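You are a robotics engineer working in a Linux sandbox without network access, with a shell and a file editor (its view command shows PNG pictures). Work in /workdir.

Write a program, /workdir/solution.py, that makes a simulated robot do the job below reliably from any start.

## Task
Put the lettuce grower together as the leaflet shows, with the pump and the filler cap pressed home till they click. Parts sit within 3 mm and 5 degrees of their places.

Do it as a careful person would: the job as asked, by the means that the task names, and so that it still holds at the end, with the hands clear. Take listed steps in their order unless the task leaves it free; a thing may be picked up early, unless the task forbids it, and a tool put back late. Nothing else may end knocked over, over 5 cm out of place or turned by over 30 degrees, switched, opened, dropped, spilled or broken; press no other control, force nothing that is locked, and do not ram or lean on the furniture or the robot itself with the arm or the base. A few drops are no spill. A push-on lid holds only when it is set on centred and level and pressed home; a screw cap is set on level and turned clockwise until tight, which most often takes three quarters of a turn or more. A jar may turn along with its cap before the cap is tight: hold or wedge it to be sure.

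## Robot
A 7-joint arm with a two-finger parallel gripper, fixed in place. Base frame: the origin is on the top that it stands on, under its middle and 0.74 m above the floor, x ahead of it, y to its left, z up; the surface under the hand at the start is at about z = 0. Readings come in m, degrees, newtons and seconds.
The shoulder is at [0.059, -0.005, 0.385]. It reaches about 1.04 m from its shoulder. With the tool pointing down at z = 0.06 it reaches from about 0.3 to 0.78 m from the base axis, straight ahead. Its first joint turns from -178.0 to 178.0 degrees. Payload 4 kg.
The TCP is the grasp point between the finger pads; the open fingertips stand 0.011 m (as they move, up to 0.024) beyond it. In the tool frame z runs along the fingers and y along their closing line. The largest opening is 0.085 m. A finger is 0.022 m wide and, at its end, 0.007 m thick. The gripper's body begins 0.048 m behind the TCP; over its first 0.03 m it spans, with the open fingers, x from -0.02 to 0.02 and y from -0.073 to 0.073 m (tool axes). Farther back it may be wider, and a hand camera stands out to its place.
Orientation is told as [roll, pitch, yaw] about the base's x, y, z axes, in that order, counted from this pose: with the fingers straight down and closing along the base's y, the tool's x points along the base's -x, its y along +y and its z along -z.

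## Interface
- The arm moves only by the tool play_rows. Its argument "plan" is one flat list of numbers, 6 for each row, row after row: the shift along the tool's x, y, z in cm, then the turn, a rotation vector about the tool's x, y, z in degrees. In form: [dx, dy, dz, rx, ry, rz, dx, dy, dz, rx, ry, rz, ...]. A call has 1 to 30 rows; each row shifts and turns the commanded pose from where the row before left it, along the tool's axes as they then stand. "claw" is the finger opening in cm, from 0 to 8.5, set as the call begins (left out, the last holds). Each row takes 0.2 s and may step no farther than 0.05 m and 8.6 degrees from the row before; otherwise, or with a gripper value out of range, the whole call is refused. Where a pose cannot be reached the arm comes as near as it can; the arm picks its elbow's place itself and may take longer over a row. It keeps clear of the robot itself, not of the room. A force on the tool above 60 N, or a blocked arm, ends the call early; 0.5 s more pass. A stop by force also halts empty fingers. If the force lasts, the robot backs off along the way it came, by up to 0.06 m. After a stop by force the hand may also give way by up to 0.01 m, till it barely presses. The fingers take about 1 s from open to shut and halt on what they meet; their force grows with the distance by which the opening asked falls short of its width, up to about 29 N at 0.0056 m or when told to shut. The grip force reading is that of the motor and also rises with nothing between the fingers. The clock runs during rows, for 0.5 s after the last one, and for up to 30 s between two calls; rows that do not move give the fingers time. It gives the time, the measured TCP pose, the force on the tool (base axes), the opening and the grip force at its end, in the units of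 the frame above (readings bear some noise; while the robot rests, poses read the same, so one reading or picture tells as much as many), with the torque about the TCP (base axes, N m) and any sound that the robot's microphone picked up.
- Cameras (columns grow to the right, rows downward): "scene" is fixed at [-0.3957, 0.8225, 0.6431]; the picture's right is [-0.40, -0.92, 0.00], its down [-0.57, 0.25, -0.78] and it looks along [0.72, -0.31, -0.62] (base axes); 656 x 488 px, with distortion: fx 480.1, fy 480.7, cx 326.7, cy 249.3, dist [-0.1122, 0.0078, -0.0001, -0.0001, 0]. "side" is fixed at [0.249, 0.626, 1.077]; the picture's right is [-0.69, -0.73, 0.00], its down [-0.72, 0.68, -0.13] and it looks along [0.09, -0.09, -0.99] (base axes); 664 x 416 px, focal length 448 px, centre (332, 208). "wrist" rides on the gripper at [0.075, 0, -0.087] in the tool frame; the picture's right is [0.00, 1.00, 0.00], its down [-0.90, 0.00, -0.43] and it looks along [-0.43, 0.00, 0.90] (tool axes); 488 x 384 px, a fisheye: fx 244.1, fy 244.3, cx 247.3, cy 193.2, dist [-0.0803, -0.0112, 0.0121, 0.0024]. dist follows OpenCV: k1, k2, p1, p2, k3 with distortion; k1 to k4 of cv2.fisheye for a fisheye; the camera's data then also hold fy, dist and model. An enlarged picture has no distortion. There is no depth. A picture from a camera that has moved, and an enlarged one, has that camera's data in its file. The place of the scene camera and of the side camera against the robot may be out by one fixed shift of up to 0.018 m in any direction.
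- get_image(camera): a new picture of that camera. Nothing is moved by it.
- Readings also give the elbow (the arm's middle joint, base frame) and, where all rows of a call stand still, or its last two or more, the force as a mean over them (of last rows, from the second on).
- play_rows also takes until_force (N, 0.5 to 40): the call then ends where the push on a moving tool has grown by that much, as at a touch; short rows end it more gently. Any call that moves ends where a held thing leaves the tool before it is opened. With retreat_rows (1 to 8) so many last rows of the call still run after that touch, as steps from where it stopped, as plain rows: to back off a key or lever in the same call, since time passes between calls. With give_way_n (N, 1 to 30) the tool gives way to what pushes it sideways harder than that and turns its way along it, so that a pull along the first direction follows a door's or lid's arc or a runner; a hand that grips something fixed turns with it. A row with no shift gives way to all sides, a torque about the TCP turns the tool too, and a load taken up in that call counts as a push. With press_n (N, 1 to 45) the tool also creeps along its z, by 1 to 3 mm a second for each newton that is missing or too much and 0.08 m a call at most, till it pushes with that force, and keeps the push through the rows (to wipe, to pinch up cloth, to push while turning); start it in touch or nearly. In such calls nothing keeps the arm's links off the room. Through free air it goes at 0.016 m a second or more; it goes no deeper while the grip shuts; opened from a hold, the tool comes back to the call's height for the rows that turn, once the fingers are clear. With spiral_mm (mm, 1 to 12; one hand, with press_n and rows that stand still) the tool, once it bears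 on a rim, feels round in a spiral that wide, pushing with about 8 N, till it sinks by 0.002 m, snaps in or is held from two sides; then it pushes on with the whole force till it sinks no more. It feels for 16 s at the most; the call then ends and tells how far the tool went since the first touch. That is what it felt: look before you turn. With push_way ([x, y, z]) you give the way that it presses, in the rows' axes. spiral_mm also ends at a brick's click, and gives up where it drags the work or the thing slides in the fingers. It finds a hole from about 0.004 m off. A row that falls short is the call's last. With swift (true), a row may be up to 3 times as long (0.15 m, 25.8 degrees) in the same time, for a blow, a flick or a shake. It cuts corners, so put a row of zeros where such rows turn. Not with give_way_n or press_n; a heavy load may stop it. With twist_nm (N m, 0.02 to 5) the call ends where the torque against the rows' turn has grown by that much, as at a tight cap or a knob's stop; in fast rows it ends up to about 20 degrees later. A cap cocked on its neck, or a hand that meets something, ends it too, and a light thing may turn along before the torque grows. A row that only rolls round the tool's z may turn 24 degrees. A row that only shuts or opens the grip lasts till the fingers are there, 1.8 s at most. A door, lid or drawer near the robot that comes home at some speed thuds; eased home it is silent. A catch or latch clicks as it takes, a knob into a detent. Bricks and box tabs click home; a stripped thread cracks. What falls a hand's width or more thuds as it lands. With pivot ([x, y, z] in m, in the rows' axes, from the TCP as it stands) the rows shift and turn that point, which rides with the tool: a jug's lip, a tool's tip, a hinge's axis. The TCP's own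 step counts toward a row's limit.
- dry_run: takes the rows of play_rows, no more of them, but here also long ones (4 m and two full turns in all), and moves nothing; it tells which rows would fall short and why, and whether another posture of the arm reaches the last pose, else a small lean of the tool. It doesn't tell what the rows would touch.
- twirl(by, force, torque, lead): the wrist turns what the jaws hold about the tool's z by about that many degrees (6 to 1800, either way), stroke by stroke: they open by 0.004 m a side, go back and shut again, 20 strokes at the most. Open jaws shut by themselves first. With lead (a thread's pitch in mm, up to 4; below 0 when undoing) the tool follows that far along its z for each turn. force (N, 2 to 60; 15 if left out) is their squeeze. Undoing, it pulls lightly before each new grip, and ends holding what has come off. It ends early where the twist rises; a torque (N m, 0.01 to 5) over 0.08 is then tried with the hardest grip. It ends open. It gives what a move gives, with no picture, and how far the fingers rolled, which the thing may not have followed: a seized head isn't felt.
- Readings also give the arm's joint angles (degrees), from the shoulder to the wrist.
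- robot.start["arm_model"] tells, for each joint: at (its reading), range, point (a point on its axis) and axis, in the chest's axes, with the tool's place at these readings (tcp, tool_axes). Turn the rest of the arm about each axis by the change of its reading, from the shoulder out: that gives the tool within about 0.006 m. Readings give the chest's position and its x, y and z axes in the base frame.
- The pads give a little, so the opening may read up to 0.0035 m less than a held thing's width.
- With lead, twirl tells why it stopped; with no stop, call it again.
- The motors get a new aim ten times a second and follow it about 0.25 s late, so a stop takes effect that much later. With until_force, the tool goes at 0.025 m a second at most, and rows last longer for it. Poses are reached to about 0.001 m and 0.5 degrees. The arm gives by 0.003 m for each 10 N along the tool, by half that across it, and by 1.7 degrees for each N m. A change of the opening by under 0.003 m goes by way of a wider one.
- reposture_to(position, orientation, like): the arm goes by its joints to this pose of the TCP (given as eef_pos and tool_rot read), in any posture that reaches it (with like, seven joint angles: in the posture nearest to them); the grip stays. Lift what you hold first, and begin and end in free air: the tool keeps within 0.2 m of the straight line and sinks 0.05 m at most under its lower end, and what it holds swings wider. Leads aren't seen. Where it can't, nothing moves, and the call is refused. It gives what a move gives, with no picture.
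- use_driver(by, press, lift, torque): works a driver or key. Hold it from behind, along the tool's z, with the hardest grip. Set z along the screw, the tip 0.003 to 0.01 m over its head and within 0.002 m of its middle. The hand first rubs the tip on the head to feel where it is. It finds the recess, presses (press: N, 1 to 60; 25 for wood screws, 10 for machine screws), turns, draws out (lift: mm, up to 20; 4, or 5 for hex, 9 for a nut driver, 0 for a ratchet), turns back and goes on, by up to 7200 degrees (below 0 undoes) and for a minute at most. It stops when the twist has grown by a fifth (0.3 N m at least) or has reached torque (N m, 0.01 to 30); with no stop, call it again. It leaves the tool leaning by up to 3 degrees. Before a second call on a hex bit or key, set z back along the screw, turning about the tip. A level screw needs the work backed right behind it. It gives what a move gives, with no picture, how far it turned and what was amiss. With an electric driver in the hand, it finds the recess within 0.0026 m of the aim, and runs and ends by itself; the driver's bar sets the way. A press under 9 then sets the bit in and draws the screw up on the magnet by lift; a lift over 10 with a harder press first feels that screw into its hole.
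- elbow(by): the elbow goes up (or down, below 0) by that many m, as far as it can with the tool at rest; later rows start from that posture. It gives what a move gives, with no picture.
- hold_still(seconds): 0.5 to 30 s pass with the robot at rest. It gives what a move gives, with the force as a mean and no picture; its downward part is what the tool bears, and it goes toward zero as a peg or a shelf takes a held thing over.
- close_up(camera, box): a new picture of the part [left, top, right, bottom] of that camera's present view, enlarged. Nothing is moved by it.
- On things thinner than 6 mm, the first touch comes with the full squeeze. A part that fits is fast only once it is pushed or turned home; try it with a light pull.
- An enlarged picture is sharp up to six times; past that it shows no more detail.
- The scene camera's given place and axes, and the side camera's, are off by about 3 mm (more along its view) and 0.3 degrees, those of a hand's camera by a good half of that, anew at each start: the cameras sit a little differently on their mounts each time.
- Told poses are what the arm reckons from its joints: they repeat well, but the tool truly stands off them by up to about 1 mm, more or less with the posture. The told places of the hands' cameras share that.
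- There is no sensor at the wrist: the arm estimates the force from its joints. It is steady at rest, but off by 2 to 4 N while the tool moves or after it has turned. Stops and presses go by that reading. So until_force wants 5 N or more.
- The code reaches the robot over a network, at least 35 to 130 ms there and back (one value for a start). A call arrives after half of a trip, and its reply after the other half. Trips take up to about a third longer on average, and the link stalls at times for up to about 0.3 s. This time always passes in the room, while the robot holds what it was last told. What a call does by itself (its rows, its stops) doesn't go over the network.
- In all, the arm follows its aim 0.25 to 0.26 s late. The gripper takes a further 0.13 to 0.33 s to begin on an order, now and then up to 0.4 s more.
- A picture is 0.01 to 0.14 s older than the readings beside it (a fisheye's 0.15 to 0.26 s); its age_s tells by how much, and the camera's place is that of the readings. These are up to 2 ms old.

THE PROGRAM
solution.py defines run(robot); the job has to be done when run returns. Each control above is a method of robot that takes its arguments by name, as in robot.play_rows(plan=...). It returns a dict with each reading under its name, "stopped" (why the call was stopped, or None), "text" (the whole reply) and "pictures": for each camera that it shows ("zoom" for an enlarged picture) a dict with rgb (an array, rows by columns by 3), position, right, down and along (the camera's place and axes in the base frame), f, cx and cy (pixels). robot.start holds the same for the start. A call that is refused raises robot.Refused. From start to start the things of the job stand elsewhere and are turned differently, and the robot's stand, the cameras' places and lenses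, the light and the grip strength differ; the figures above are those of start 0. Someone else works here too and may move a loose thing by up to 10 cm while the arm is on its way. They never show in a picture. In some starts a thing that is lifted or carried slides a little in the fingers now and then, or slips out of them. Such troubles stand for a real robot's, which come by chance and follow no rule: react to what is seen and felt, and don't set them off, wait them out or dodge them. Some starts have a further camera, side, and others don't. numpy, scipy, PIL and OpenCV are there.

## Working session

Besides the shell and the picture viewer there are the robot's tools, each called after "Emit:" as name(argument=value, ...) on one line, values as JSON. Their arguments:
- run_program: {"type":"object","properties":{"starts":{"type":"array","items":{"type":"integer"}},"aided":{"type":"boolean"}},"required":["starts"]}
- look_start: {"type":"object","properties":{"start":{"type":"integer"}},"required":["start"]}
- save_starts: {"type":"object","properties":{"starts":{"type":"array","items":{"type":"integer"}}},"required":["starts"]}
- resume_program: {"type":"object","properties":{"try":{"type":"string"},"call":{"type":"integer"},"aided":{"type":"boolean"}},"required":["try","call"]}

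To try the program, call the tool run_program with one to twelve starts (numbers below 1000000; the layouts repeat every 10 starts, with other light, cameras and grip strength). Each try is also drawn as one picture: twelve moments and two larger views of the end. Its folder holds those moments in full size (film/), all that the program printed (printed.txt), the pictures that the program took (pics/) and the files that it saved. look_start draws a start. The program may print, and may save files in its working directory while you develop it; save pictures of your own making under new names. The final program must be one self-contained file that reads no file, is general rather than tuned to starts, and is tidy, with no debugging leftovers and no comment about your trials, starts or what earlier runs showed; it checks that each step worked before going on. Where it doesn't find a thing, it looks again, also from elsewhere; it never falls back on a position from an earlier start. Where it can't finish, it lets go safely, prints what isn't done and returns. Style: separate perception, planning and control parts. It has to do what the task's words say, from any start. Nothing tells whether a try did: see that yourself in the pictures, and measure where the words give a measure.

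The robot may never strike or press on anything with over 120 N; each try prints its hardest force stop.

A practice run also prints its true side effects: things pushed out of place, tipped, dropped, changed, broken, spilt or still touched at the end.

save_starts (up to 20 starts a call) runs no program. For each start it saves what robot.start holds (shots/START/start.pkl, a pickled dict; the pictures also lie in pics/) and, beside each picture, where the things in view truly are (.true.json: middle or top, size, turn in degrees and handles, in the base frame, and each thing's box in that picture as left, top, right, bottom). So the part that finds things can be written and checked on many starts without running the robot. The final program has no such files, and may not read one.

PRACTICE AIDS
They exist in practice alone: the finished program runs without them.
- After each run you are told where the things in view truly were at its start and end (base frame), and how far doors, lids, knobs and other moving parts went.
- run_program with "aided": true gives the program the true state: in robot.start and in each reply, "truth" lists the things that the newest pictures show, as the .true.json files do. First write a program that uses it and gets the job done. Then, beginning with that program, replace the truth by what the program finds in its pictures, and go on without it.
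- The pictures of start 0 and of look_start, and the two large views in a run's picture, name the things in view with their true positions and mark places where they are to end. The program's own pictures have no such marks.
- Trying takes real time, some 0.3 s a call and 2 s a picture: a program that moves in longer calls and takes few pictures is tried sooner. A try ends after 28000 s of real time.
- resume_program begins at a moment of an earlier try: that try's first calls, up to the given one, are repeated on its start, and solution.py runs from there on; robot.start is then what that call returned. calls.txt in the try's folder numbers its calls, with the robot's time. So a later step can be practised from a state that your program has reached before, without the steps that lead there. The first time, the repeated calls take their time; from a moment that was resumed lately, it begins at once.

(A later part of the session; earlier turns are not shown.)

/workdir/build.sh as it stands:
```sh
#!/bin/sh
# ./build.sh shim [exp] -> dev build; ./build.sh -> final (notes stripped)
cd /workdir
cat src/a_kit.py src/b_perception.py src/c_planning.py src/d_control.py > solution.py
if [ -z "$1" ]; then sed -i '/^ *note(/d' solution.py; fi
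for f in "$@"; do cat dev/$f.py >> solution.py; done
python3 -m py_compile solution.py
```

```bash
cd /workdir; sed -n 1,380p src/d_control.py
```

```text
# =============================================================================
# Control
# =============================================================================

class Arm:
    """Moves the arm and the fingers, and keeps the robot's latest readings."""

    def __init__(self, robot):
        self.robot = robot
        self.kinematics = Kinematics(robot.start)
        self.reply = robot.start
        self.aim = self.tool
        self.clicked = False

    @property
    def tool(self):
        turn = Rotation.from_euler("xyz", self.reply["tool_rot"], degrees=True).as_matrix()
        return Pose(turn @ FINGERS_DOWN, 1000 * np.array(self.reply["eef_pos"]))

    @property
    def width(self):
        return 1000 * self.reply["width"]

    @property
    def joints(self):
        return np.array(self.reply["joint angles"])

    def play(self, rows, width=None, **options):
        """Plays rows; tells whether all of them ran."""
        if width is not None:
            options["claw"] = float(np.clip(width, 0, MAX_OPENING)) / 10
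        for first in range(0, len(rows), 30):
            plan = [round(float(value), 5) for row in rows[first:first + 30] for value in row]
            self.reply = self.robot.play_rows(plan=plan, **options)
            self.clicked |= any(word in str(self.reply.get("heard")) for word in ("snap", "click"))
            if self.reply["stopped"]:
                self.aim = self.tool
                return False
        return True

    def rows_to(self, goal, step):
        shift, turn = goal.p - self.aim.p, rotation_vector(self.aim.R.T @ goal.R)
        count = int(np.ceil(max(np.linalg.norm(shift) / step, np.linalg.norm(turn) / 8.4) - 1e-3))
        rows = [[*(shift @ self.aim.R @ rotation(turn * i / count) / (10 * count)), *(turn / count)]
                for i in range(count)]
        self.aim = goal
        return rows

    def follow(self, legs, step=45.0, **options):
        """Passes through the poses of each leg, with a short rest after each leg."""
        rows = []
        for leg in legs:
            moves = [row for pose in leg for row in self.rows_to(pose, step)]
            rows += moves + [[0] * 6] * bool(moves)
        return self.play(rows + [[0] * 6], **options)

    def settle(self, goal):
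        """Brings the tool to a near pose as exactly as it can."""
        for _ in range(3):
            self.aim = self.tool
            distance, angle = self.aim.apart(goal)
            if distance < 0.35 and angle < 0.25:
                break
            if not self.follow([[goal]], step=20):
                return False
        return True

    def feel_to(self, goal, force, step=2.0):
        """Creeps to a pose; tells whether it got there without meeting anything."""
        return self.play(self.rows_to(goal, step) + [[0] * 6], until_force=force)

    def feel_round(self):
        """Feels in a spiral for the hole whose rim the held part stands on."""
        self.play([[0] * 6] * 3, press_n=9, spiral_mm=4, push_way=(-self.aim.R[2]).tolist())
        self.aim = self.tool

    def rest(self):
        self.play([[0] * 6])

    def set_fingers(self, width):
        self.play([[0] * 6], width)

    def reposture(self, goal, joints):
        """Goes to a pose by the joints; tells whether the robot found a way."""
        angles = Rotation.from_matrix(goal.R @ FINGERS_DOWN).as_euler("xyz", degrees=True)
        try:
            self.reply = self.robot.reposture_to(position=(goal.p / 1000).tolist(),
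                                                 orientation=angles.tolist(), like=joints.tolist())
        except self.robot.Refused:
            return False
        self.rest()
        self.aim = self.tool
        return True


class Eye:
    """Takes pictures with the wrist camera."""

    def __init__(self, arm):
        self.arm = arm
        self.mount = np.zeros(6)

    def view_of(self, picture):
        return View(picture, self.arm.tool, self.arm.width, self.mount)

    def look(self):
        return self.view_of(self.arm.robot.get_image(camera="wrist")["pictures"]["wrist"])

    def zoom(self, view, points):
        """An enlarged picture of the points and what lies round them."""
        pixels, size = view.project(points), np.array(view.rgb.shape[1::-1])
        half = np.clip(0.6 * np.ptp(pixels, axis=0).max() + 8, 40, 150)
        centre = np.clip((pixels.min(0) + pixels.max(0)) / 2, half, size - half)
        box = [int(value) for value in (*(centre - half), *(centre + half))]
        return self.view_of(self.arm.robot.close_up(camera="wrist", box=box)["pictures"]["zoom"])


class Pilot:
    """Takes the hand, and what it holds, safely from place to place."""

    def __init__(self, arm, world):
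        self.arm, self.world = arm, world

    def body(self):
        if self.world.held:
            return laden_hand(self.world.held.kind, self.world.in_hand, self.arm.width)
        return hand_boxes(self.arm.width)

    def has_lost_hold(self):
        return bool(self.world.held) and self.arm.width < 4

    def check_hold(self):
        if self.has_lost_hold():
            raise Mishap(f"the {self.world.held.kind.name} has left the fingers")

    def follow(self, legs, **options):
        arrived = self.arm.follow(legs, step=30 if self.world.held else 45, **options)
        self.check_hold()
        if not arrived or self.arm.tool.apart(legs[-1][-1])[0] > 12:
            self.arm.aim = self.arm.tool
            raise Mishap(f"the arm stopped short: {self.arm.reply['stopped']}")

    def lift_to(self, z):
        self.follow([[self.arm.tool.at_height(z)]])

    def rise(self):
        arm = self.arm
        if arm.aim.p[2] < CRUISE_HEIGHT - 5:
            self.follow(plan_rise(arm.kinematics, arm.joints, arm.aim, self.body(),
                                  self.world.obstacles()))

    def fly_to(self, goal, joints, splits=2):
        """Goes by the joints, high over everything, to a pose at cruising height or above."""
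        arm = self.arm
        self.rise()
        if not arm.reposture(goal, joints):
            halfway = (arm.joints + joints) / 2
            stop = arm.kinematics.forward(halfway)[0]
            stop = stop.at_height(max(stop.p[2], CRUISE_HEIGHT))
            if not splits:
                raise Mishap("the arm finds no way to change its posture")
            self.fly_to(stop, halfway, splits - 1)
            self.fly_to(goal, joints, splits - 1)
        self.check_hold()

    def plan_trip(self, goal):
        arm = self.arm
        return next(trips(arm.kinematics, arm.joints, arm.aim, goal, self.body(),
                          self.world.obstacles()), None)

    def take(self, trip, **options):
        """Makes a trip; the part of its last descent that is among the things goes by feel."""
        if trip.station:
            self.fly_to(trip.station, trip.station_joints)
        *legs, (goal,) = trip.legs
        depth = min(CROSSING_HEIGHT - self.body().at(goal).lowest(), legs[-1][-1].p[2] - goal.p[2])
        if depth < 8:
            return self.follow(trip.legs, **options)
        self.follow([*legs, [goal.moved(depth * UP)]], **options)
        if not self.arm.feel_to(goal, force=12, step=5):
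            self.lift_to(goal.p[2] + depth + 20)
            raise Blocked("something is in the way")
        self.arm.rest()

    def travel(self, goal):
        trip = self.plan_trip(goal)
        if trip is None:
            raise Mishap("there is no clear path")
        self.take(trip)


class Scout:
    """Takes the camera about and keeps what is known of the world up to date."""

    def __init__(self, arm, pilot, world):
        self.arm, self.pilot, self.world = arm, pilot, world
        self.eye = Eye(arm)

    def look_at(self, target, turns, height=CRUISE_HEIGHT):
        """A picture of a spot from the first of the hand's turns at which it can get near."""
        for pull, turn in itertools.product((0, 60, 120, 200), turns):
            goal = viewpoint(target, azimuth(target) + turn, height)
            reach = np.clip(radius(goal.p), 250 + pull, 700 - pull)
            trip = self.pilot.plan_trip(Pose(goal.R, polar(azimuth(goal.p), reach, height)))
            if trip:
                self.pilot.take(trip)
                break
        return self.eye.look()

    def look_round(self, kind, pose):
        """Close pictures of a part from two sides."""
        middle = pose.apply(kind.middle)
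        height = max(190, pose.apply(kind.points)[:, 2].max() + max(85, 0.9 * kind.size[0]))
        return [self.look_at(middle, turns, height) for turns in ((-60, -90, -30), (-180, -150, -210))]

    def tour(self, spots):
        """Pictures of spots from cruising height."""
        return [self.look_at(spot, (-150, -90)) for spot in sorted(spots, key=azimuth)]

    def find_tank(self):
        """Looks about, farther and farther from where the hand is, till the tank shows."""
        ahead = azimuth(self.arm.tool.p)
        angles = sorted(range(-120, 121, 40), key=lambda angle: abs(wrap(angle - ahead)))
        for angle in (None, *angles):
            view = self.eye.look() if angle is None else self.look_at(polar(angle, 480, 0), (-90, 0), 430)
            found = search(TANK, [view], Area(Pose(p=view.camera.p), 520, 520))
            if found and found[0].good(0.45):
                self.world.tank = self.world.first_tank = found[0].pose
                return
        raise Mishap("the tank is nowhere to be seen")

    def calibrate(self):
        """Learns how the camera sits on the hand by seeing the tank from several sides."""
        centre = self.world.tank.apply(TANK.size[2] * UP)
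        views = [self.look_at(centre, [turn], 215) for turn in (-290, -210, -130, -50)]
        rough = locate(TANK, self.world.tank, views)
        sighting = fit(TANK.outlines, rough.pose, views, reaches=(6, 4, 2.5, 1.5, 1.5),
                       mount_play=MOUNT_PLAY)
        note("calibrate", sighting, views, TANK.outlines)
        if not sighting.good(0.5):
            raise Mishap("the tank does not show clearly")
        self.eye.mount += sighting.mount
        self.world.tank = self.world.first_tank = sighting.pose

    def recognise(self, views):
        """Lists the parts that stand on the board."""
        world = self.world
        world.parts = []
        for kind in (DECK, HOOD, CAP, PUMP, BASKET, POD, DOME, POST):
            found = [sighting for sighting in search(kind, views, world.board(margin=60))
                     if plausible(kind, sighting, views, world.solids(), 0.25)]
            for sighting in found[:KIT[kind]]:
                note("survey " + kind.name, sighting, views, kind.outlines)
                world.parts.append(Part(kind, sighting.pose))

    def survey(self):
        """Finds the tank and the parts, roughly at first and again once the camera is known."""
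        self.find_tank()
        views = self.tour(self.world.on_board(BOARD_SIGHTS))
        self.recognise(views)
        self.calibrate()
        self.recognise(views)
        self.world.surveyed = True

    def close_looks(self, part):
        """A picture from here; for the standing post also one from the side and two of its top."""
        views = [self.eye.look()]
        if part.kind is POST and POST.stands(part.pose):
            here, top = self.arm.aim, part.pose.apply(circle(18, POST.size[2]))
            side = here.R[:, 1] * -np.sign(here.R[:2, 1] @ (here.p - SHOULDER)[:2])
            views.append(self.eye.zoom(views[0], top))
            self.pilot.follow([[here.moved(85 * side)]])
            views.append(self.eye.look())
            views.append(self.eye.zoom(views[2], top))
            self.pilot.follow([[here]])
        return views

    def refind(self, part):
        """Updates a loose part's pose from close by; tells how far it was off."""
        kind, others, views = part.kind, self.world.solids(part), self.close_looks(part)
        if is_hidden(kind, part.pose, views[0], others):
            return 0.0
        sighting = locate(kind, part.pose, views, others=others)
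        note("refind " + kind.name, sighting, views, kind.outlines_at(part.pose))
        if not plausible(kind, sighting, views, NO_BOXES, 0.38):
            area = Area(Pose(p=part.pose.p), 160, 160)
            found = [s for s in search(kind, views, area, others=others)
                     if plausible(kind, s, views, others, 0.6) and part.pose.tilt < 1]
            if not found:
                raise Mishap(f"the {kind.name} is not where it was")
            sighting = min(found, key=lambda s: s.pose.apart(part.pose)[0])
            note("moved " + kind.name, sighting, views, kind.outlines)
        before, part.pose = part.pose, sighting.pose
        return kind.shift(before, part.pose)

    def between_fingers(self, part):
        """Whether the part is still where the fingers are about to close."""
        kind, views, others = part.kind, [self.eye.look()], self.world.solids(part)
        if is_hidden(kind, part.pose, views[0], others):
            return True
        if kind is POST:
            sighting = fit(POST.outlines, part.pose, views, play=(0, 1, 0, 0, 0, 0))
            note("between post", sighting, views, POST.outlines)
            return sighting.good(0.5)
        sighting = locate(kind, part.pose, views, others=others)
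        note("between " + kind.name, sighting, views, kind.outlines_at(part.pose))
        if not sighting.good(0.38) or kind.shift(sighting.pose, part.pose) > 3.5:
            return False
        if views[0].tool.tilt > 150:
            part.pose = sighting.pose
        return True

    def refind_tank(self, views=(), least=0.0):
        """Updates the tank's pose from its rim or, once that is covered, from the deck.

        A poor view is trusted only with a shift of more than least.
        """
        world = self.world
        deck = next(iter(world.fitted(DECK)), None)
        kind, pose = (DECK, deck.pose) if deck else (TANK, world.tank)
        others = NO_BOXES
        for part in world.fitted():
            if part is not deck:
                others += part.kind.solid.at(part.pose)
        if world.held and views:
            others += world.held.kind.solid.at(views[0].tool @ world.in_hand)
        outlines = DECK.outlines if deck else TANK.outlines[:3]
        sighting = fit(outlines, pose, views, play=(2, 2, 0, 0, 0, 1), others=others)
        note("base " + kind.name, sighting, views, outlines, others)
        if not sighting.good(0.45):
            beside = pose.apply((0, -130 if world.held else 0, kind.size[2]))
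            views = [self.look_at(beside, turns) for turns in ((-60, -90), (-150, -180))]
            found = [locate(kind, pose, views), *search(kind, views, Area(pose, 260, 200), pose.p[2])]
            sighting = max((s for s in found if s.pose.apart(pose)[1] < 90), key=lambda s: s.support)
            note("moved base " + kind.name, sighting, views, outlines)
            if not sighting.good(0.3):
                raise Mishap("the tank is not where it was")
        elif kind.shift(sighting.pose, pose) < least:
            return
        world.move_tank(sighting.pose @ pose.inverse() @ world.tank)

    def check_in_hand(self, view):
        """Updates the held part's pose in the fingers."""
        kind = self.world.held.kind
        pose = view.tool @ self.world.in_hand
        rough = locate_in_hand(kind, pose, [view], wide=True)
        note("rough " + kind.name, rough, [view], kind.outlines, was=pose)
        if kind in (DECK, HOOD):
            views = [view]
        elif kind is POST:
            views = [self.eye.zoom(view, rough.pose.apply(oblong(25, 25, 1, 0))), view]
        else:
            views = [self.eye.zoom(view, rough.pose.apply(kind.outlines[-1].points))]
        pads = Pose.level(*view.tool.p, view.tool.yaw)
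        firm = fit(kind.outlines, pose, views, play=(3 * (kind is POST), 1, 0, 0.3, 0, 0.3), frame=pads)
        note("firm " + kind.name, firm, views, kind.outlines, was=pose)
        slid = locate_in_hand(kind, rough.pose, views, wide=False)
        note("held " + kind.name, slid, views, kind.outlines, was=pose)
        sighting = slid if kind in (DECK, HOOD) or slid.support > firm.support + 0.12 else firm
        if sighting.support > 0.4:
            self.world.in_hand = view.tool.inverse() @ sighting.pose

    def check_seat(self, part, step, from_here=False):
        """Whether a part sits in its seat; if not, it counts as loose where it shows, or as lost."""
        kind, world = part.kind, self.world
        part.pose, part.step = world.seat_of(step), None
        if from_here:
            views = self.close_looks(part)
        else:
            views = self.look_round(kind, part.pose)
            if kind is not DECK:
                self.refind_tank(views)
        seat = as_it_settles(kind, world.seat_of(step))
        others = world.solids(part) if kind is POST else NO_BOXES
        sighting = locate_in_seat(kind, seat, views, others)
        note("verify " + kind.name, sighting, views, kind.outlines, others, was=seat)
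        if not from_here:
            free = locate_freely(kind, seat, views, others)
            note("free " + kind.name, free, views, kind.outlines, others, was=seat)
```

```bash
cd /workdir; sed -n 380,740p src/d_control.py; cat dev/shim.py; cat dev/x3.py
```

```text
            note("free " + kind.name, free, views, kind.outlines, others, was=seat)
            sighting = free if free.support > sighting.support + 0.1 else sighting
        shows = sighting.support > 0.42 and colour_share(kind, sighting.pose, views) > 0.3
        if kind is DECK and kind.shift(seat, sighting.pose) < 12:     # it may have nudged the tank
            seat = Pose.level(*sighting.pose.p[:2], seat.p[2], sighting.pose.yaw)
        if shows and is_seated(kind, seat, sighting.pose):
            if kind is DECK:
                world.move_tank(seat @ step.seat.inverse())
            part.pose, part.step = sighting.pose if kind is POST else seat, step
        elif from_here:
            return self.check_seat(part, step)
        elif shows:
            part.pose = sighting.pose
        else:
            world.lose(part)
        return part.step is step

    def examine(self, kind, patch, pose):
        """Looks closely for a part near a pose; gives a sighting that bears it out, or None."""
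        views, solids = self.look_round(kind, pose), self.world.solids()
        sighting = identify(kind, patch, views, solids)
        note("found " + kind.name, sighting, views, kind.outlines_at(sighting.pose), solids)
        if not plausible(kind, sighting, views, NO_BOXES, 0.4) or self.world.knows(kind, sighting.pose):
            return None
        if kind.mouth and not kind.has_heading(sighting.pose):
            zoom = self.eye.zoom(views[-1], sighting.pose.apply(kind.points))
            sighting.pose = way_up(kind, sighting.pose, zoom)
        return sighting

    def take_stock(self, views):
        """Sees whether the small parts near where one was lost have been pushed or knocked over."""
        world = self.world
        for part in [part for part in world.parts if not part.step and not part.kind.period]:
            if any(np.linalg.norm(part.pose.p - spot) < 130 for spot in world.trail):
                sighting = locate(part.kind, part.pose, views, span=14, others=world.solids(part))
                note("stock " + part.kind.name, sighting, views, part.kind.outlines_at(part.pose))
                if sighting.good(0.45):
                    part.pose = sighting.pose
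                elif sighting.seen > 0.4:
                    world.parts.remove(part)

    def hunt(self, kind):
        """Looks for a missing part, however it lies: where it was lost, then farther and farther."""
        world, tried = self.world, []
        for spots in (world.trail, world.on_board(BOARD_SIGHTS), world.on_board(TABLE_SIGHTS)):
            views, sightings = self.tour(spots), []
            if spots is world.trail:
                self.take_stock(views)
            guesses = [(patch, guess) for patch, guess
                       in fallen_patches(kind, views, world.floors(), world.solids(), world.trail)
                       if all(patch.apart(other)[0] > 20 for other in tried)
                       and not world.knows(kind, guess.pose)]
            for patch, guess in guesses[:3]:
                if all(sighting.support < 0.65 for sighting in sightings):
                    note("guess " + kind.name, guess, views, kind.outlines_at(guess.pose))
                    tried.append(patch)
                    sightings += filter(None, [self.examine(kind, patch, guess.pose)])
            if sightings:
                best = max(sightings, key=lambda sighting: sighting.support)
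                return world.parts.append(Part(kind, best.pose))

    def confirm(self, part):
        """Sees how a part that was set down has come to rest."""
        kind, pose = part.kind, part.pose
        self.world.lose(part)
        patch = Pose.level(*pose.apply(kind.middle)[:2], kind.lowest(pose), pose.yaw)
        sighting = self.examine(kind, patch, pose)
        if sighting is None:
            raise Mishap(f"the {kind.name} has not stayed where it was set down")
        part.pose = sighting.pose
        self.world.parts.append(part)


class Job:
    """Puts the grower together, part by part, checking each step."""

    def __init__(self, robot):
        self.arm, self.world = Arm(robot), World()
        self.pilot = Pilot(self.arm, self.world)
        self.scout = Scout(self.arm, self.pilot, self.world)

    # ---- taking and leaving parts ---------------------------------------------

    def plan(self, part, seat):
        arm = self.arm
        return plan_fetch(arm.kinematics, self.world, part, seat, arm.joints, arm.aim, arm.width)

    def reach_for(self, part, seat):
        """Brings the open fingers round a part, looking again on the way in case it has moved."""
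        arm, doubted = self.arm, False
        for _ in range(5):
            plan = self.plan(part, seat)
            if plan is None:
                return None
            handling, trip = plan
            self.pilot.take(trip, width=handling.grip.opening)
            hover = arm.aim
            shift = self.scout.refind(part)
            if shift < 15:
                goal = part.pose @ handling.grip.pose
                arm.settle(goal.at_height(hover.p[2]))
                if not arm.feel_to(goal, force=9, step=5) and arm.tool.p[2] < goal.p[2] + 4:
                    arm.follow([[arm.tool.moved(1.5 * UP)]])
                arm.rest()
                if arm.tool.p[2] < goal.p[2] + 6 and (doubted and shift < 2
                                                      or self.scout.between_fingers(part)):
                    return handling
                note("descent", arm.reply["stopped"])
                self.pilot.lift_to(hover.p[2])
            doubted = shift < 15
        raise Mishap(f"the fingers cannot get round the {part.kind.name}")

    def take_hold(self, part, grip):
        arm, world = self.arm, self.world
        arm.set_fingers(0)
        if not -10 < arm.width - grip.width < 2.2:
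            arm.set_fingers(grip.opening)
            self.pilot.lift_to(arm.tool.p[2] + hover_height(part.kind))
            raise Mishap(f"the fingers have not closed on the {part.kind.name}")
        world.held, world.in_hand = part, in_fingers(arm.tool.inverse() @ part.pose, grip)
        if part.kind is POST and POST.stands(part.pose):
            self.draw_out()

    def draw_out(self):
        """Eases the post up out of its holder, turning the hand a little where it binds."""
        arm, start = self.arm, self.arm.aim
        for turn in (0, 0, 2, -2, 4, -4, 6, -6):
            turned = start.nudged(self.world.held.pose, (0, 0, 0, 0, 0, turn))
            arm.follow([[turned.at_height(arm.tool.p[2])]], step=2)
            arm.feel_to(turned.moved((POST.entry + 5) * UP), force=7, step=4)
            self.pilot.check_hold()
            note("draw", f"{turn} {arm.tool.p[2] - start.p[2]:.1f} {arm.reply['contact_force']}")
            if arm.tool.p[2] > start.p[2] + POST.entry - 3:
                return
        raise Mishap("the post sticks in its holder")

    def let_go(self, pose):
        part, self.world.held = self.world.held, None
        part.pose = pose
        self.arm.set_fingers(self.arm.width + RELEASE)
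        self.pilot.follow([[self.arm.aim.moved(hover_height(part.kind) * UP)]])

    def set_down(self, pose):
        """Lowers the held part till it touches down at about this pose, and lets it go."""
        arm, kind = self.arm, self.world.held.kind
        goal = pose @ self.world.in_hand.inverse()
        self.pilot.travel(goal.moved(aiming_height(kind) * UP))
        if arm.feel_to(goal.moved(8 * UP), force=7, step=4):
            arm.feel_to(goal.moved(-10 * UP), force=6, step=1.5)
        self.pilot.check_hold()
        note("set down", f"{arm.tool.p[2] - goal.p[2]:.1f} {arm.reply['contact_force']}")
        self.let_go(pose)

    def clear_way(self, part, seat):
        """Stands a loose neighbour that hems in a part or its seat somewhere else."""
        for other in self.world.in_the_way(part, seat):
            handling = self.reach_for(other, None)
            if handling:
                self.take_hold(other, handling.grip)
                return self.set_down(handling.rest)
        raise Mishap(f"no grip on the {part.kind.name} is free and within reach")

    def fetch(self, part, step):
        """Takes a part so that it can be fitted, first standing it up or freeing it if need be."""
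        seat = self.world.seat_of(step)
        for _ in range(5):
            handling = self.reach_for(part, seat)
            if handling is None:
                self.clear_way(part, seat)
                continue
            self.take_hold(part, handling.grip)
            if handling.fits:
                return handling
            self.set_down(handling.rest)
            self.scout.confirm(part)
        raise Mishap(f"the {part.kind.name} cannot be taken the right way up")

    # ---- fitting parts ----------------------------------------------------------

    def line_up(self, step, yaw):
        """Brings the held part over its seat; gives the tool's pose at which it will be home."""
        kind, world, lift = step.kind, self.world, aiming_height(step.kind) * UP

        def home():
            return seated_tool(kind, world.seat_of(step), world.in_hand.inverse(), yaw)

        for _ in range(4):
            if kind is DECK:
                self.pilot.travel(home().moved(lift + world.tank.R @ (0, -125, 0)))
                self.scout.refind_tank([self.scout.eye.look()], least=5)
            self.pilot.travel(home().moved(lift))
            view = self.scout.eye.look()
            self.scout.check_in_hand(view)
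            if kind is not DECK:
                self.scout.refind_tank([view], least=0 if world.fitted(DECK) else 3.5)
            distance, angle = self.arm.aim.apart(home().moved(lift))
            if distance < 8 and angle < 3:
                self.arm.settle(home().moved((kind.entry + 12) * UP))
                self.pilot.check_hold()
                return home()
        raise Mishap(f"the {kind.name} cannot be lined up")

    def insert(self, step, yaw):
        """Lines the held part up and lowers it till it is home."""
        kind, arm = step.kind, self.arm
        for attempt in range(5):
            try:
                goal = self.line_up(step, yaw)
            except Blocked:
                self.scout.refind_tank()
                continue
            arm.feel_to(goal.moved(-6 * UP), force=13 if kind.clicks else 7)
            if attempt and abs(arm.tool.p[2] - goal.p[2] - kind.entry) < 5:
                self.pilot.check_hold()
                arm.feel_round()
                note("spiral", arm.reply["text"][-300:])
                arm.feel_to(arm.tool.at_height(goal.p[2] - 6), force=7)
            self.pilot.check_hold()
            proud = arm.tool.p[2] - goal.p[2]
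            note("insert", f"proud {proud:.1f} F {arm.reply['contact_force']} click {arm.clicked}")
            if -4.5 < proud < (25 if kind is POST else 3.5) or kind.clicks and arm.clicked:
                return
            self.pilot.lift_to(goal.p[2] + aiming_height(kind))
        raise Mishap(f"the {kind.name} does not go into its place")

    def straighten_post(self, step):
        """Shifts the held hood along the tank till the post under it, which has play, is upright."""
        along = self.world.tank.R[:, 0]
        offset = ((self.world.tank @ step.seat).p - (self.arm.tool @ self.world.in_hand).p) @ along
        self.arm.follow([[self.arm.aim.moved(np.clip(offset, -3, 3) * along)]], step=1)

    def press_home(self, part, seat, force):
        """Presses on a part's top with the shut fingers."""
        arm = self.arm
        top = seat.apply(part.kind.points[:, 2].max() * UP)
        goal = Pose(hand_axes(self.world.tank.yaw + 180), top + fingertip(10) * UP)
        arm.set_fingers(0)
        self.pilot.travel(goal.moved(35 * UP))
        arm.feel_to(goal.moved(-(3 + 0.4 * force) * UP), force=force)
        note("press", f"{arm.tool.p[2] - goal.p[2]:.1f} {arm.reply['contact_force']} {arm.clicked}")
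        self.pilot.lift_to(goal.p[2] + 60)
        arm.set_fingers(60)

    def finish_seating(self, part, step):
        """Presses a part that has not clicked, or the post where it stands proud."""
        seat = self.world.seat_of(step)
        if part.step and part.kind.clicks and not self.arm.clicked:
            for force in (25, 40):
                if not self.arm.clicked:
                    self.press_home(part, seat, force)
            self.scout.check_seat(part, step)
        elif part.kind is POST and part in self.world.loose(POST) and part.pose.tilt < 4:
            self.press_home(part, part.pose, 15)
            self.scout.check_seat(part, step)
        part.clicked = self.arm.clicked

    def do_step(self, step):
        kind, world = step.kind, self.world
        if world.missing(kind):
            self.scout.hunt(kind)
        if not world.loose(kind):
            raise Mishap(f"no loose {kind.name} is to be seen")
        part = world.next_part(kind)
        self.arm.clicked = False
        if kind is DECK:
            self.scout.refind_tank(self.scout.look_round(TANK, world.tank))
        try:
            handling = self.fetch(part, step)
        except Mishap:
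            if not world.held and part in world.parts:
                world.lose(part)
            raise
        self.insert(step, handling.place.yaw)
        if kind is HOOD:
            self.straighten_post(step)
        self.let_go(world.seat_of(step))
        self.scout.check_seat(part, step, from_here=True)
        self.finish_seating(part, step)
        if not part.step:
            raise Mishap(f"the {kind.name} does not sit in its place")

    # ---- the job as a whole -----------------------------------------------------

    def after_slip(self):
        """Sees whether a part that has left the fingers fell into its seat or onto a dome."""
        world, part, spot = self.world, self.world.held, self.arm.tool.p
        step = world.open_steps()[0]
        world.held = None
        world.lose(part, spot)
        self.arm.set_fingers(5)
        self.pilot.rise()
        self.arm.set_fingers(MAX_OPENING)
        if part.kind is step.kind and np.linalg.norm((world.seat_of(step).p - spot)[:2]) < 60:
            found = Part(part.kind, part.pose)
            world.parts.append(found)
            self.scout.check_seat(found, step)
            self.finish_seating(found, step)
        for dome in world.fitted(DOME):
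            self.scout.check_seat(dome, dome.step)

    def empty_hand(self):
        """Puts back whatever a step that went wrong has left in the fingers."""
        if self.world.held:
            self.arm.rest()
            if self.pilot.has_lost_hold():
                self.after_slip()
            else:
                self.set_down(self.world.held.pose)

    def advance(self):
        """Does what is next."""
        if self.world.held:
            self.empty_hand()
        elif not self.world.surveyed:
            self.scout.survey()
        else:
            self.do_step(self.world.open_steps()[0])

    def withdraw(self):
        """Leaves anything still held on what is under it, and takes the hand clear."""
        arm = self.arm
        try:
            if self.world.held:
                arm.feel_to(arm.aim.at_height(0), force=6, step=4)
                self.let_go(arm.tool @ self.world.in_hand)
            self.pilot.rise()
        except (Mishap, arm.robot.Refused) as mishap:
            print("The hand is not clear:", mishap)

    def report(self):
        steps = self.world.open_steps()
        if steps:
            print("Not fitted:", ", ".join(step.kind.name for step in steps))
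        for part in self.world.fitted():
            if part.kind.clicks and not part.clicked:
                print(f"The {part.kind.name} is in its place, but no click was heard.")
        if not steps:
            print("The grower is put together.")

    def run(self):
        failures = {}
        while self.world.open_steps() and max(failures.values(), default=0) < 7:
            step = self.world.open_steps()[0]
            try:
                self.advance()
            except (Mishap, self.arm.robot.Refused) as mishap:
                note("mishap", str(mishap))
                print(f"Setback with the {step.kind.name}: {mishap}")
                failures[step] = failures.get(step, 0) + 1
                self.arm.aim = self.arm.tool
        self.withdraw()
        self.report()


def run(robot):
    Job(robot).run()


# ---- development shim ----
import pickle, traceback, time as _time
REC = dict(calls=[], notes=[])
_STATE = dict(truth={}, job=None)


class _Recorder:
    def __init__(self, robot):
        self._r = robot; self.start = robot.start; self.Refused = robot.Refused
        REC['start'] = self._slim(robot.start)

    def _slim(self, r):
        r = dict(r)
        if 'pictures' in r:
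            r['pictures'] = {k: {**p, 'rgb': cv2.imencode('.png', np.ascontiguousarray(p['rgb']), [cv2.IMWRITE_PNG_COMPRESSION, 1])[1]} for k, p in r['pictures'].items()}
        return r

    def __getattr__(self, name):
        def call(**kw):
            r = getattr(self._r, name)(**kw)
            for p in (r.get('pictures') or {}).values(): p['call'] = len(REC['calls'])
            if r.get('truth') and r.get('pictures'): _STATE['truth'] = r['truth']
            REC['calls'].append((name, kw, self._slim(r)))
            if r.get('heard') or (r.get('stopped') and 'until_force' not in kw):
                note('event', f"{name} heard={r.get('heard')} stopped={str(r.get('stopped'))[:120]} w={r.get('width')} at={r.get('eef_pos')}")
            return r
        return call


def _snapshot(job):
    P = lambda p: p and (p.R.copy(), p.p.copy()); w = job.world
    return dict(tank=P(w.tank), first=P(w.first_tank), parts=[(p.kind.name, P(p.pose), p.step and w.steps.index(p.step), p is w.held) for p in w.parts],
                in_hand=P(w.in_hand), aim=P(job.arm.aim), mount=job.scout.eye.mount.copy())


def _restore(job, snap):
    P = lambda p: p and Pose(*p); w = job.world
    kinds = {k.name: k for k in KIT}
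    w.tank, w.first_tank = P(snap['tank']), P(snap['first'])
    w.parts = [Part(kinds[n], P(a), None if s is None else w.steps[s]) for n, a, s, h in snap['parts']]
    w.held = next((p for p, s in zip(w.parts, snap['parts']) if s[3]), None)
    w.in_hand = P(snap['in_hand']); job.scout.eye.mount[:] = snap['mount']


def note(tag, s=None, views=(), outlines=None, others=NO_BOXES, was=None):
    d = dict(tag=tag, call=len(REC['calls']), truth=_STATE['truth'])
    if isinstance(s, Sighting):
        box = lambda b: (b.R, b.centre, b.half)
        d.update(pose=(s.pose.R, s.pose.p), q=(s.support, s.firmness, s.seen), mount=_STATE['job'].scout.eye.mount.copy(), dmount=s.mount,
                 views=[(v.picture.get('call'), v.tool.R, v.tool.p) for v in views], outlines=[(o.cue, o.points) for o in outlines], others=box(others),
                 was=None if was is None else (was.R, was.p))
    else:
        d['text'] = str(s)
    d['snap'] = _snapshot(_STATE['job'])
    REC['notes'].append(d)
    if tag == 'mishap':
        print(len(REC['calls']), end=' ')
        _STATE['job'].arm.robot.get_image(camera='scene')
        _STATE['job'].arm.robot.get_image(camera='wrist')


def run(robot):
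    job = _STATE['job'] = Job(_Recorder(robot))
    try:
        globals().get('experiment', Job.run)(job)
    except Exception:
        print(traceback.format_exc()[-900:])
    finally:
        REC['end'] = robot.get_image(camera='scene').get('truth')
        pickle.dump(REC, open('rec.pkl', 'wb'))

# experiment: drop parts in mid-carry
DROPS = [POST, HOOD]
def experiment(job):
    rec = job.arm.robot; w = job.world
    rng = np.random.default_rng(int(np.asarray(rec.start['pictures']['wrist']['rgb']).sum()) + SEED)
    todo = [w.steps[rng.choice([i for i, s in enumerate(w.steps) if s.kind is k])] for k in DROPS]
    play = rec.play_rows
    def play_rows(plan, **kw):
        n = len(plan) // 6; steps = w.open_steps()
        if w.held and steps and steps[0] in todo and n > 7 and not kw:
            todo.remove(steps[0]); k = int(rng.integers(2, n - 1))
            play(plan=plan[:6 * k])
            play(plan=plan[6 * k:6 * min(n, k + 4)], claw=min(8.5, job.arm.width / 10 + 0.6))
            r = dict(play(plan=[0] * 6, claw=0)); r['stopped'] = 'the held thing left the tool'
            rec.get_image(camera='scene'); note('dropped', f'{w.held.kind.name} row {k}/{n}')
            return r
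        return play(plan=plan, **kw)
    rec.play_rows = play_rows
    if LAST: w.steps[:] = w.steps[:LAST]
    job.run()
SEED = 0; LAST = 0
```

```bash
cd /workdir; cp -r src src_v2; ./build.sh shim; ls runs | tail -8; cat dev/show.py; cat dev/lib.py
```

```text
028_start31
028_start32
029_start31
029_start32
029_start33
030_start34
030_start39
030_start40
from lib import *
import re
r=Rec(sys.argv[1]); pat=sys.argv[2] if len(sys.argv)>2 else '.'
N=[n for n in r.notes if re.search(pat,f"{n['call']} {n['tag']}")]
for n in N: print(line(n))
if len(sys.argv)>3:
    c=int(sys.argv[3]); mont([picture(r,n,vi,min(680,1380//c)) for n in N if 'pose' in n for vi in (range(len(n['views'])) if len(sys.argv)>4 else [0])],c)
print('calls',len(r.calls),'time',[c[2].get('time_s') for c in r.calls if c[2].get('time_s')][-1])
import sys,pickle,time,json
src=''.join(open(f'/workdir/src/{n}.py').read() for n in('a_kit','b_perception','c_planning','d_control'))
open('/tmp/sol_mod.py','w').write(src); sys.path.insert(0,'/tmp')
from sol_mod import *
import sol_mod as S
np.set_printoptions(precision=1,suppress=True,linewidth=160)
def toolpose(pos,rot): return Pose(Rotation.from_euler('xyz',rot,degrees=True).as_matrix()@FINGERS_DOWN,np.array(pos)*1000)
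def oldview(p,mount): return View(p,toolpose(*p['tool'][:2]),p['tool'][2]*1000,mount)
def overlay(view,items,size=488,crop=None):
    im=np.ascontiguousarray(np.asarray(view.picture['rgb'])[...,::-1]); im=np.clip((im/255.)**0.7*255,0,255).astype(np.uint8)
    x0,y0,w=0,0,max(im.shape[:2])
    if crop is not None:
        c=view.project(crop[0]); w=2*crop[1]*view.focal/np.linalg.norm(crop[0]-view.camera.p); x0,y0=c[0]-w/2,c[1]-w/2
    k=size/w
    im=cv2.warpAffine(im,np.array([[k,0,-x0*k],[0,k,-y0*k]]),(size,size),flags=cv2.INTER_CUBIC)
    for it in items:
        outs,pose=it[:2]; others=it[2] if len(it)>2 else NO_BOXES
        for o in outs:
            sp,n,_=silhouette(o,pose,view,others)
            if len(sp)<3: continue
            off,g=find_edges(view,sp,n,o.cue,1.5)
            ok=np.abs(np.nan_to_num(off,nan=99))<np.maximum(1,0.55*np.linalg.norm(g,axis=1))
            for u,gd in zip((view.project(sp)-[x0,y0])*k,ok): cv2.circle(im,tuple(int(round(t)) for t in u),1 if size>300 else 0,(255,255,0) if gd else (255,0,255),-1)
    return im
def mont(T,c=3,out='/workdir/v.png'):
    T=T+[np.zeros_like(T[0])]*(-len(T)%c)
    cv2.imwrite(out,np.vstack([np.hstack(T[i:i+c]) for i in range(0,len(T),c)]))
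def label(im,t): cv2.putText(im,t,(3,14),0,0.45,(0,255,255)); return im
def fmt(s): return f'({s.pose.p[0]:.1f},{s.pose.p[1]:.1f},{s.pose.p[2]:.1f} y{s.pose.yaw:.1f}) s{s.support:.2f} f{s.firmness:.2f} v{s.seen:.2f}'
NAMES={'tank':'grower tank','pump':'water pump','deck':'grow deck','filler cap':'filler cap','basket':'net basket','pod':'seed pod','dome':'clear dome','post':'lamp post','hood':'lamp hood'}
CENTRE={'tank':(0,13,39),'pump':(0,0,24),'deck':(0,0,15),'filler cap':(0,0,8),'basket':(0,0,27.5),'pod':(0,0,31),'dome':(0,0,19),'post':(0,0,110),'hood':(0,31,12.3)}
KINDS={k.name:k for k in KIT}
class Rec:
    def __init__(s,run):
        import glob
        s.dir=sorted(glob.glob(f'/workdir/runs/{run}*'))[0]; s.d=pickle.load(open(s.dir+'/rec.pkl','rb')); s.calls=s.d['calls']; s.notes=s.d['notes']
    def reply(s,i):
        r=dict(s.calls[i][2] if i is not None else s.d['start'])
        if r.get('pictures'): r['pictures']={k:{**p,'rgb':cv2.imdecode(p['rgb'],1)} for k,p in r['pictures'].items()}
        return r
    def view(s,i,mount=None):
        r=s.reply(i); p=list(r['pictures'].values())[0]; p['call']=i
        j=i
        while j>=0 and 'eef_pos' not in s.calls[j][2]: j-=1
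        q=s.calls[j][2] if j>=0 else s.d['start']
        return View(p,toolpose(q['eef_pos'],q['tool_rot']),q['width']*1000,s.mount() if mount is None else mount)
    def mount(s): return [n['mount'] for n in s.notes if 'mount' in n][-1].copy()
    def views(s,n): return [s.view(v[0],n['mount']+n['dmount']) for v in n['views']]
def kind_of(tag): return next((k for k in NAMES if tag.endswith(k)),None)
def true_err(name,pose,truth):
    c=pose.apply(CENTRE[name]); L=[t for t in truth or [] if t['name']==NAMES[name]]
    if not L: return None
    t=min(L,key=lambda t:np.linalg.norm(np.array(t['centre'])*1000-c))
    return c-np.array(t['centre'])*1000,wrap(pose.yaw-t['yaw'],KINDS[name].period) if KINDS[name].period else 0,t['tilt']
def line(n):
    if 'text' in n: return f"{n['call']:4d} {n['tag']}: {n['text']}"
    P=Pose(*n['pose']); o=f"{n['call']:4d} {n['tag']:17s} s{n['q'][0]:.2f} f{n['q'][1]:.2f} v{n['q'][2]:.2f}"
    k=kind_of(n['tag']); e=true_err(k,P,n['truth']) if k else None
    o+=f" err {e[0]} y{e[1]:.1f} tilt {P.tilt:.1f}/{e[2]}" if e else f" at {P.p} y{P.yaw:.1f}"
    if n['was']: o+=f" d {P.p-n['was'][1]}"
    if n['dmount'].any(): o+=f" m {np.array2string(n['dmount'],precision=2)}"
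    return o
def picture(r,n,vi=0,size=340):
    v=r.views(n)[vi]; outs=[Outline(c,p) for c,p in n['outlines']]; P=Pose(*n['pose'])
    pts=P.apply(np.vstack([o.points for o in outs])); R=np.ptp(pts,axis=0).max()
    crop=(pts.mean(0),R*0.9) if v.fisheye and R<100 else None
    return label(overlay(v,[(outs,P,Boxes(*n['others']))],size,crop),f"{n['call']} {n['tag']} {n['q'][0]:.2f}")
def world_of(n):
    s=n['snap']; P=lambda p:p and Pose(*p); w=World(); w.tank,w.first_tank=P(s['tank']),P(s['first'])
    w.parts=[Part(KINDS[k],P(a),None if st is None else w.steps[st]) for k,a,st,h in s['parts']]
    w.held=next((p for p,q in zip(w.parts,s['parts']) if q[3]),None); w.in_hand=P(s['in_hand']); return w
S.note=lambda *a,**k:None
```

Emit:
run_program(starts=[41,42,43,49], aided=true)

```text
start 41: the program ran to its end; ended at 577 s after 342 calls; force stops 0; side effects: none; picture: runs/031_start41/film.png
truly, at the start (base frame, m): grow deck middle [0.138, 0.298, 0.027], turned -90.0 degrees; net basket middle [0.572, 0.203, 0.04], turned -180.0 degrees; seed pod middle [0.567, 0.293, 0.043], turned -180.0 degrees; clear dome middle [0.452, 0.403, 0.031], turned -180.0 degrees; net basket middle [0.652, 0.203, 0.04], turned -180.0 degrees; seed pod middle [0.647, 0.293, 0.043], turned -180.0 degrees; clear dome middle [0.537, 0.403, 0.031], turned -180.0 degrees; net basket middle [0.732, 0.203, 0.04], turned -180.0 degrees; seed pod middle [0.727, 0.293, 0.043], turned -180.0 degrees; clear dome middle [0.622, 0.403, 0.031], turned -180.0 degrees; lamp post middle [0.737, 0.403, 0.122], turned -180.0 degrees; lamp hood middle [-0.011, 0.303, 0.024], turned -90.0 degrees; water pump middle [0.267, 0.398, 0.036], turned -180.0 degrees; filler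 cap middle [0.347, 0.398, 0.02], turned -180.0 degrees; grower tank middle [0.372, 0.245, 0.051], turned -180.0 degrees; grower board middle [0.362, 0.303, 0.019], turned -180.0 degrees
truly, at the end (base frame, m): grow deck middle [0.371, 0.258, 0.097], turned -180.0 degrees; net basket middle [0.329, 0.257, 0.082], turned -180.0 degrees; seed pod middle [0.33, 0.257, 0.089], turned 180.0 degrees; clear dome middle [0.33, 0.257, 0.116], turned 179.0 degrees; net basket middle [0.4, 0.257, 0.082], turned -180.0 degrees; seed pod middle [0.4, 0.258, 0.089], turned -180.0 degrees; clear dome middle [0.4, 0.257, 0.116], turned -180.0 degrees; net basket middle [0.469, 0.257, 0.082], turned 180.0 degrees; seed pod middle [0.47, 0.258, 0.089], turned 180.0 degrees; clear dome middle [0.469, 0.257, 0.116], turned -179.0 degrees; lamp post middle [0.737, 0.403, 0.122], turned -180.0 degrees; lamp hood middle [-0.011, 0.303, 0.024], turned -90.0 degrees; water pump middle [0.273, 0.257, 0.044], turned -126.0 degrees; filler cap middle [0.266, 0.257, 0.102], turned -179.0 degrees
266 Setback with the post: no grip on the post is free and within reach
294 Setback with the post: no grip on the post is free and within reach
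298 Setback with the post: the arm finds no way to change its posture
306 Setback with the post: the arm finds no way to change its posture
312 Setback with the post: the arm finds no way to change its posture
316 Setback with the post: the arm finds no way to change its posture
324 Setback with the post: the arm finds no way to change its posture
Not fitted: post, hood

start 42: the program ran to its end; ended at 521 s after 332 calls; force stops 0; side effects: none; picture: runs/031_start42/film.png
truly, at the start (base frame, m): grow deck middle [0.088, 0.448, 0.027], turned -90.0 degrees; net basket middle [0.522, 0.353, 0.04], turned -180.0 degrees; seed pod middle [0.517, 0.443, 0.043], turned -180.0 degrees; clear dome middle [0.402, 0.553, 0.031], turned -180.0 degrees; net basket middle [0.602, 0.353, 0.04], turned -180.0 degrees; seed pod middle [0.597, 0.443, 0.043], turned -180.0 degrees; clear dome middle [0.487, 0.553, 0.031], turned -180.0 degrees; net basket middle [0.682, 0.353, 0.04], turned -180.0 degrees; seed pod middle [0.677, 0.443, 0.043], turned -180.0 degrees; clear dome middle [0.572, 0.553, 0.031], turned -180.0 degrees; lamp post middle [0.687, 0.553, 0.122], turned -180.0 degrees; lamp hood middle [-0.062, 0.453, 0.024], turned -90.0 degrees; water pump middle [0.217, 0.548, 0.036], turned -180.0 degrees; filler cap middle [0.297, 0.548, 0.02], turned -180.0 degrees; grower leaflet middle [0.386, 0.108, 0.133], turned 167.0 degrees; grower tank middle [0.322, 0.395, 0.051], turned -180.0 degrees
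truly, at the end (base frame, m): grow deck middle [0.322, 0.409, 0.097], turned 180.0 degrees; net basket middle [0.28, 0.409, 0.082], turned 179.0 degrees; seed pod middle [0.279, 0.409, 0.089], turned -179.0 degrees; clear dome middle [0.281, 0.409, 0.116], turned 180.0 degrees; net basket middle [0.349, 0.408, 0.082], turned 179.0 degrees; seed pod middle [0.349, 0.409, 0.089], turned 180.0 degrees; clear dome middle [0.35, 0.408, 0.116], turned -180.0 degrees; net basket middle [0.42, 0.409, 0.082], turned 179.0 degrees; seed pod middle [0.419, 0.408, 0.089], turned 180.0 degrees; clear dome middle [0.419, 0.408, 0.116], turned -178.0 degrees; lamp post middle [0.322, 0.334, 0.142], turned 180.0 degrees; lamp hood middle [0.323, 0.379, 0.242], turned 180.0 degrees; water pump middle [0.224, 0.408, 0.044], turned -175.0 degrees; filler cap middle [0.217, 0.409, 0.102], turned 180.0 degrees; grower tank middle [0.322, 0.395, 0.051], turned 180.0 degrees; grower board middle [0.312, 0.453, 0.019], turned -180.0 degrees
The grower is put together.

start 43: the program ran to its end; ended at 520 s after 327 calls; force stops 0; side effects: none; picture: runs/031_start43/film.png
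truly, at the start (base frame, m): grow deck middle [0.138, 0.298, 0.027], turned -90.0 degrees; net basket middle [0.572, 0.203, 0.04], turned -180.0 degrees; seed pod middle [0.567, 0.293, 0.043], turned -180.0 degrees; clear dome middle [0.452, 0.403, 0.031], turned -180.0 degrees; net basket middle [0.652, 0.203, 0.04], turned -180.0 degrees; seed pod middle [0.647, 0.293, 0.043], turned -180.0 degrees; clear dome middle [0.537, 0.403, 0.031], turned -180.0 degrees; net basket middle [0.732, 0.203, 0.04], turned -180.0 degrees; seed pod middle [0.727, 0.293, 0.043], turned -180.0 degrees; clear dome middle [0.622, 0.403, 0.031], turned -180.0 degrees; lamp post middle [0.737, 0.403, 0.122], turned -180.0 degrees; lamp hood middle [-0.011, 0.303, 0.024], turned -90.0 degrees; water pump middle [0.267, 0.398, 0.036], turned -180.0 degrees; filler cap middle [0.347, 0.398, 0.02], turned -180.0 degrees; grower board middle [0.362, 0.303, 0.019], turned -180.0 degrees; grower tank middle [0.372, 0.245, 0.051], turned -180.0 degrees
truly, at the end (base frame, m): grow deck middle [0.372, 0.259, 0.097], turned 180.0 degrees; net basket middle [0.33, 0.259, 0.082], turned 180.0 degrees; seed pod middle [0.329, 0.258, 0.089], turned 179.0 degrees; clear dome middle [0.33, 0.259, 0.116], turned 179.0 degrees; net basket middle [0.401, 0.259, 0.082], turned 173.0 degrees; seed pod middle [0.4, 0.258, 0.089], turned 179.0 degrees; clear dome middle [0.401, 0.259, 0.116], turned 180.0 degrees; net basket middle [0.471, 0.259, 0.082], turned -170.0 degrees; seed pod middle [0.472, 0.259, 0.089], turned 179.0 degrees; clear dome middle [0.471, 0.259, 0.116], turned 171.0 degrees; lamp post middle [0.372, 0.184, 0.142], turned 180.0 degrees; lamp hood middle [0.372, 0.229, 0.242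], turned 180.0 degrees; water pump middle [0.274, 0.258, 0.044], turned -180.0 degrees; filler cap middle [0.267, 0.259, 0.102], turned 180.0 degrees; grower tank middle [0.372, 0.245, 0.051], turned 180.0 degrees; grower board middle [0.362, 0.303, 0.019], turned -180.0 degrees
The grower is put together.

start 49: the program ran to its end; ended at 515 s after 322 calls; force stops 0; side effects: none; picture: runs/031_start49/film.png
truly, at the start (base frame, m): grow deck middle [0.088, 0.448, 0.027], turned -90.0 degrees; net basket middle [0.522, 0.353, 0.04], turned -180.0 degrees; seed pod middle [0.517, 0.443, 0.043], turned -180.0 degrees; clear dome middle [0.402, 0.553, 0.031], turned -180.0 degrees; net basket middle [0.602, 0.353, 0.04], turned -180.0 degrees; seed pod middle [0.597, 0.443, 0.043], turned -180.0 degrees; clear dome middle [0.487, 0.553, 0.031], turned -180.0 degrees; net basket middle [0.682, 0.353, 0.04], turned -180.0 degrees; seed pod middle [0.677, 0.443, 0.043], turned -180.0 degrees; clear dome middle [0.572, 0.553, 0.031], turned -180.0 degrees; lamp post middle [0.687, 0.553, 0.122], turned -180.0 degrees; lamp hood middle [-0.062, 0.453, 0.024], turned -90.0 degrees; water pump middle [0.217, 0.548, 0.036], turned -180.0 degrees; filler cap middle [0.297, 0.548, 0.02], turned -180.0 degrees; grower tank middle [0.322, 0.395, 0.051], turned -180.0 degrees; grower board middle [0.312, 0.453, 0.019], turned -180.0 degrees
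truly, at the end (base frame, m): grow deck middle [0.322, 0.408, 0.097], turned -180.0 degrees; net basket middle [0.28, 0.407, 0.082], turned 179.0 degrees; seed pod middle [0.279, 0.407, 0.089], turned 179.0 degrees; clear dome middle [0.28, 0.407, 0.116], turned -180.0 degrees; net basket middle [0.349, 0.407, 0.082], turned 179.0 degrees; seed pod middle [0.349, 0.406, 0.089], turned -179.0 degrees; clear dome middle [0.35, 0.408, 0.116], turned 179.0 degrees; net basket middle [0.419, 0.408, 0.082], turned 179.0 degrees; seed pod middle [0.418, 0.407, 0.089], turned -180.0 degrees; clear dome middle [0.419, 0.408, 0.116], turned 179.0 degrees; lamp post middle [0.322, 0.334, 0.142], turned -180.0 degrees; lamp hood middle [0.322, 0.379, 0.242], turned -180.0 degrees; water pump middle [0.224, 0.408, 0.044], turned 180.0 degrees; filler cap middle [0.217, 0.408, 0.102], turned -180.0 degrees; grower tank middle [0.322, 0.395, 0.051], turned -180.0 degrees; grower board middle [0.312, 0.453, 0.019], turned -180.0 degrees
The grower is put together.
```

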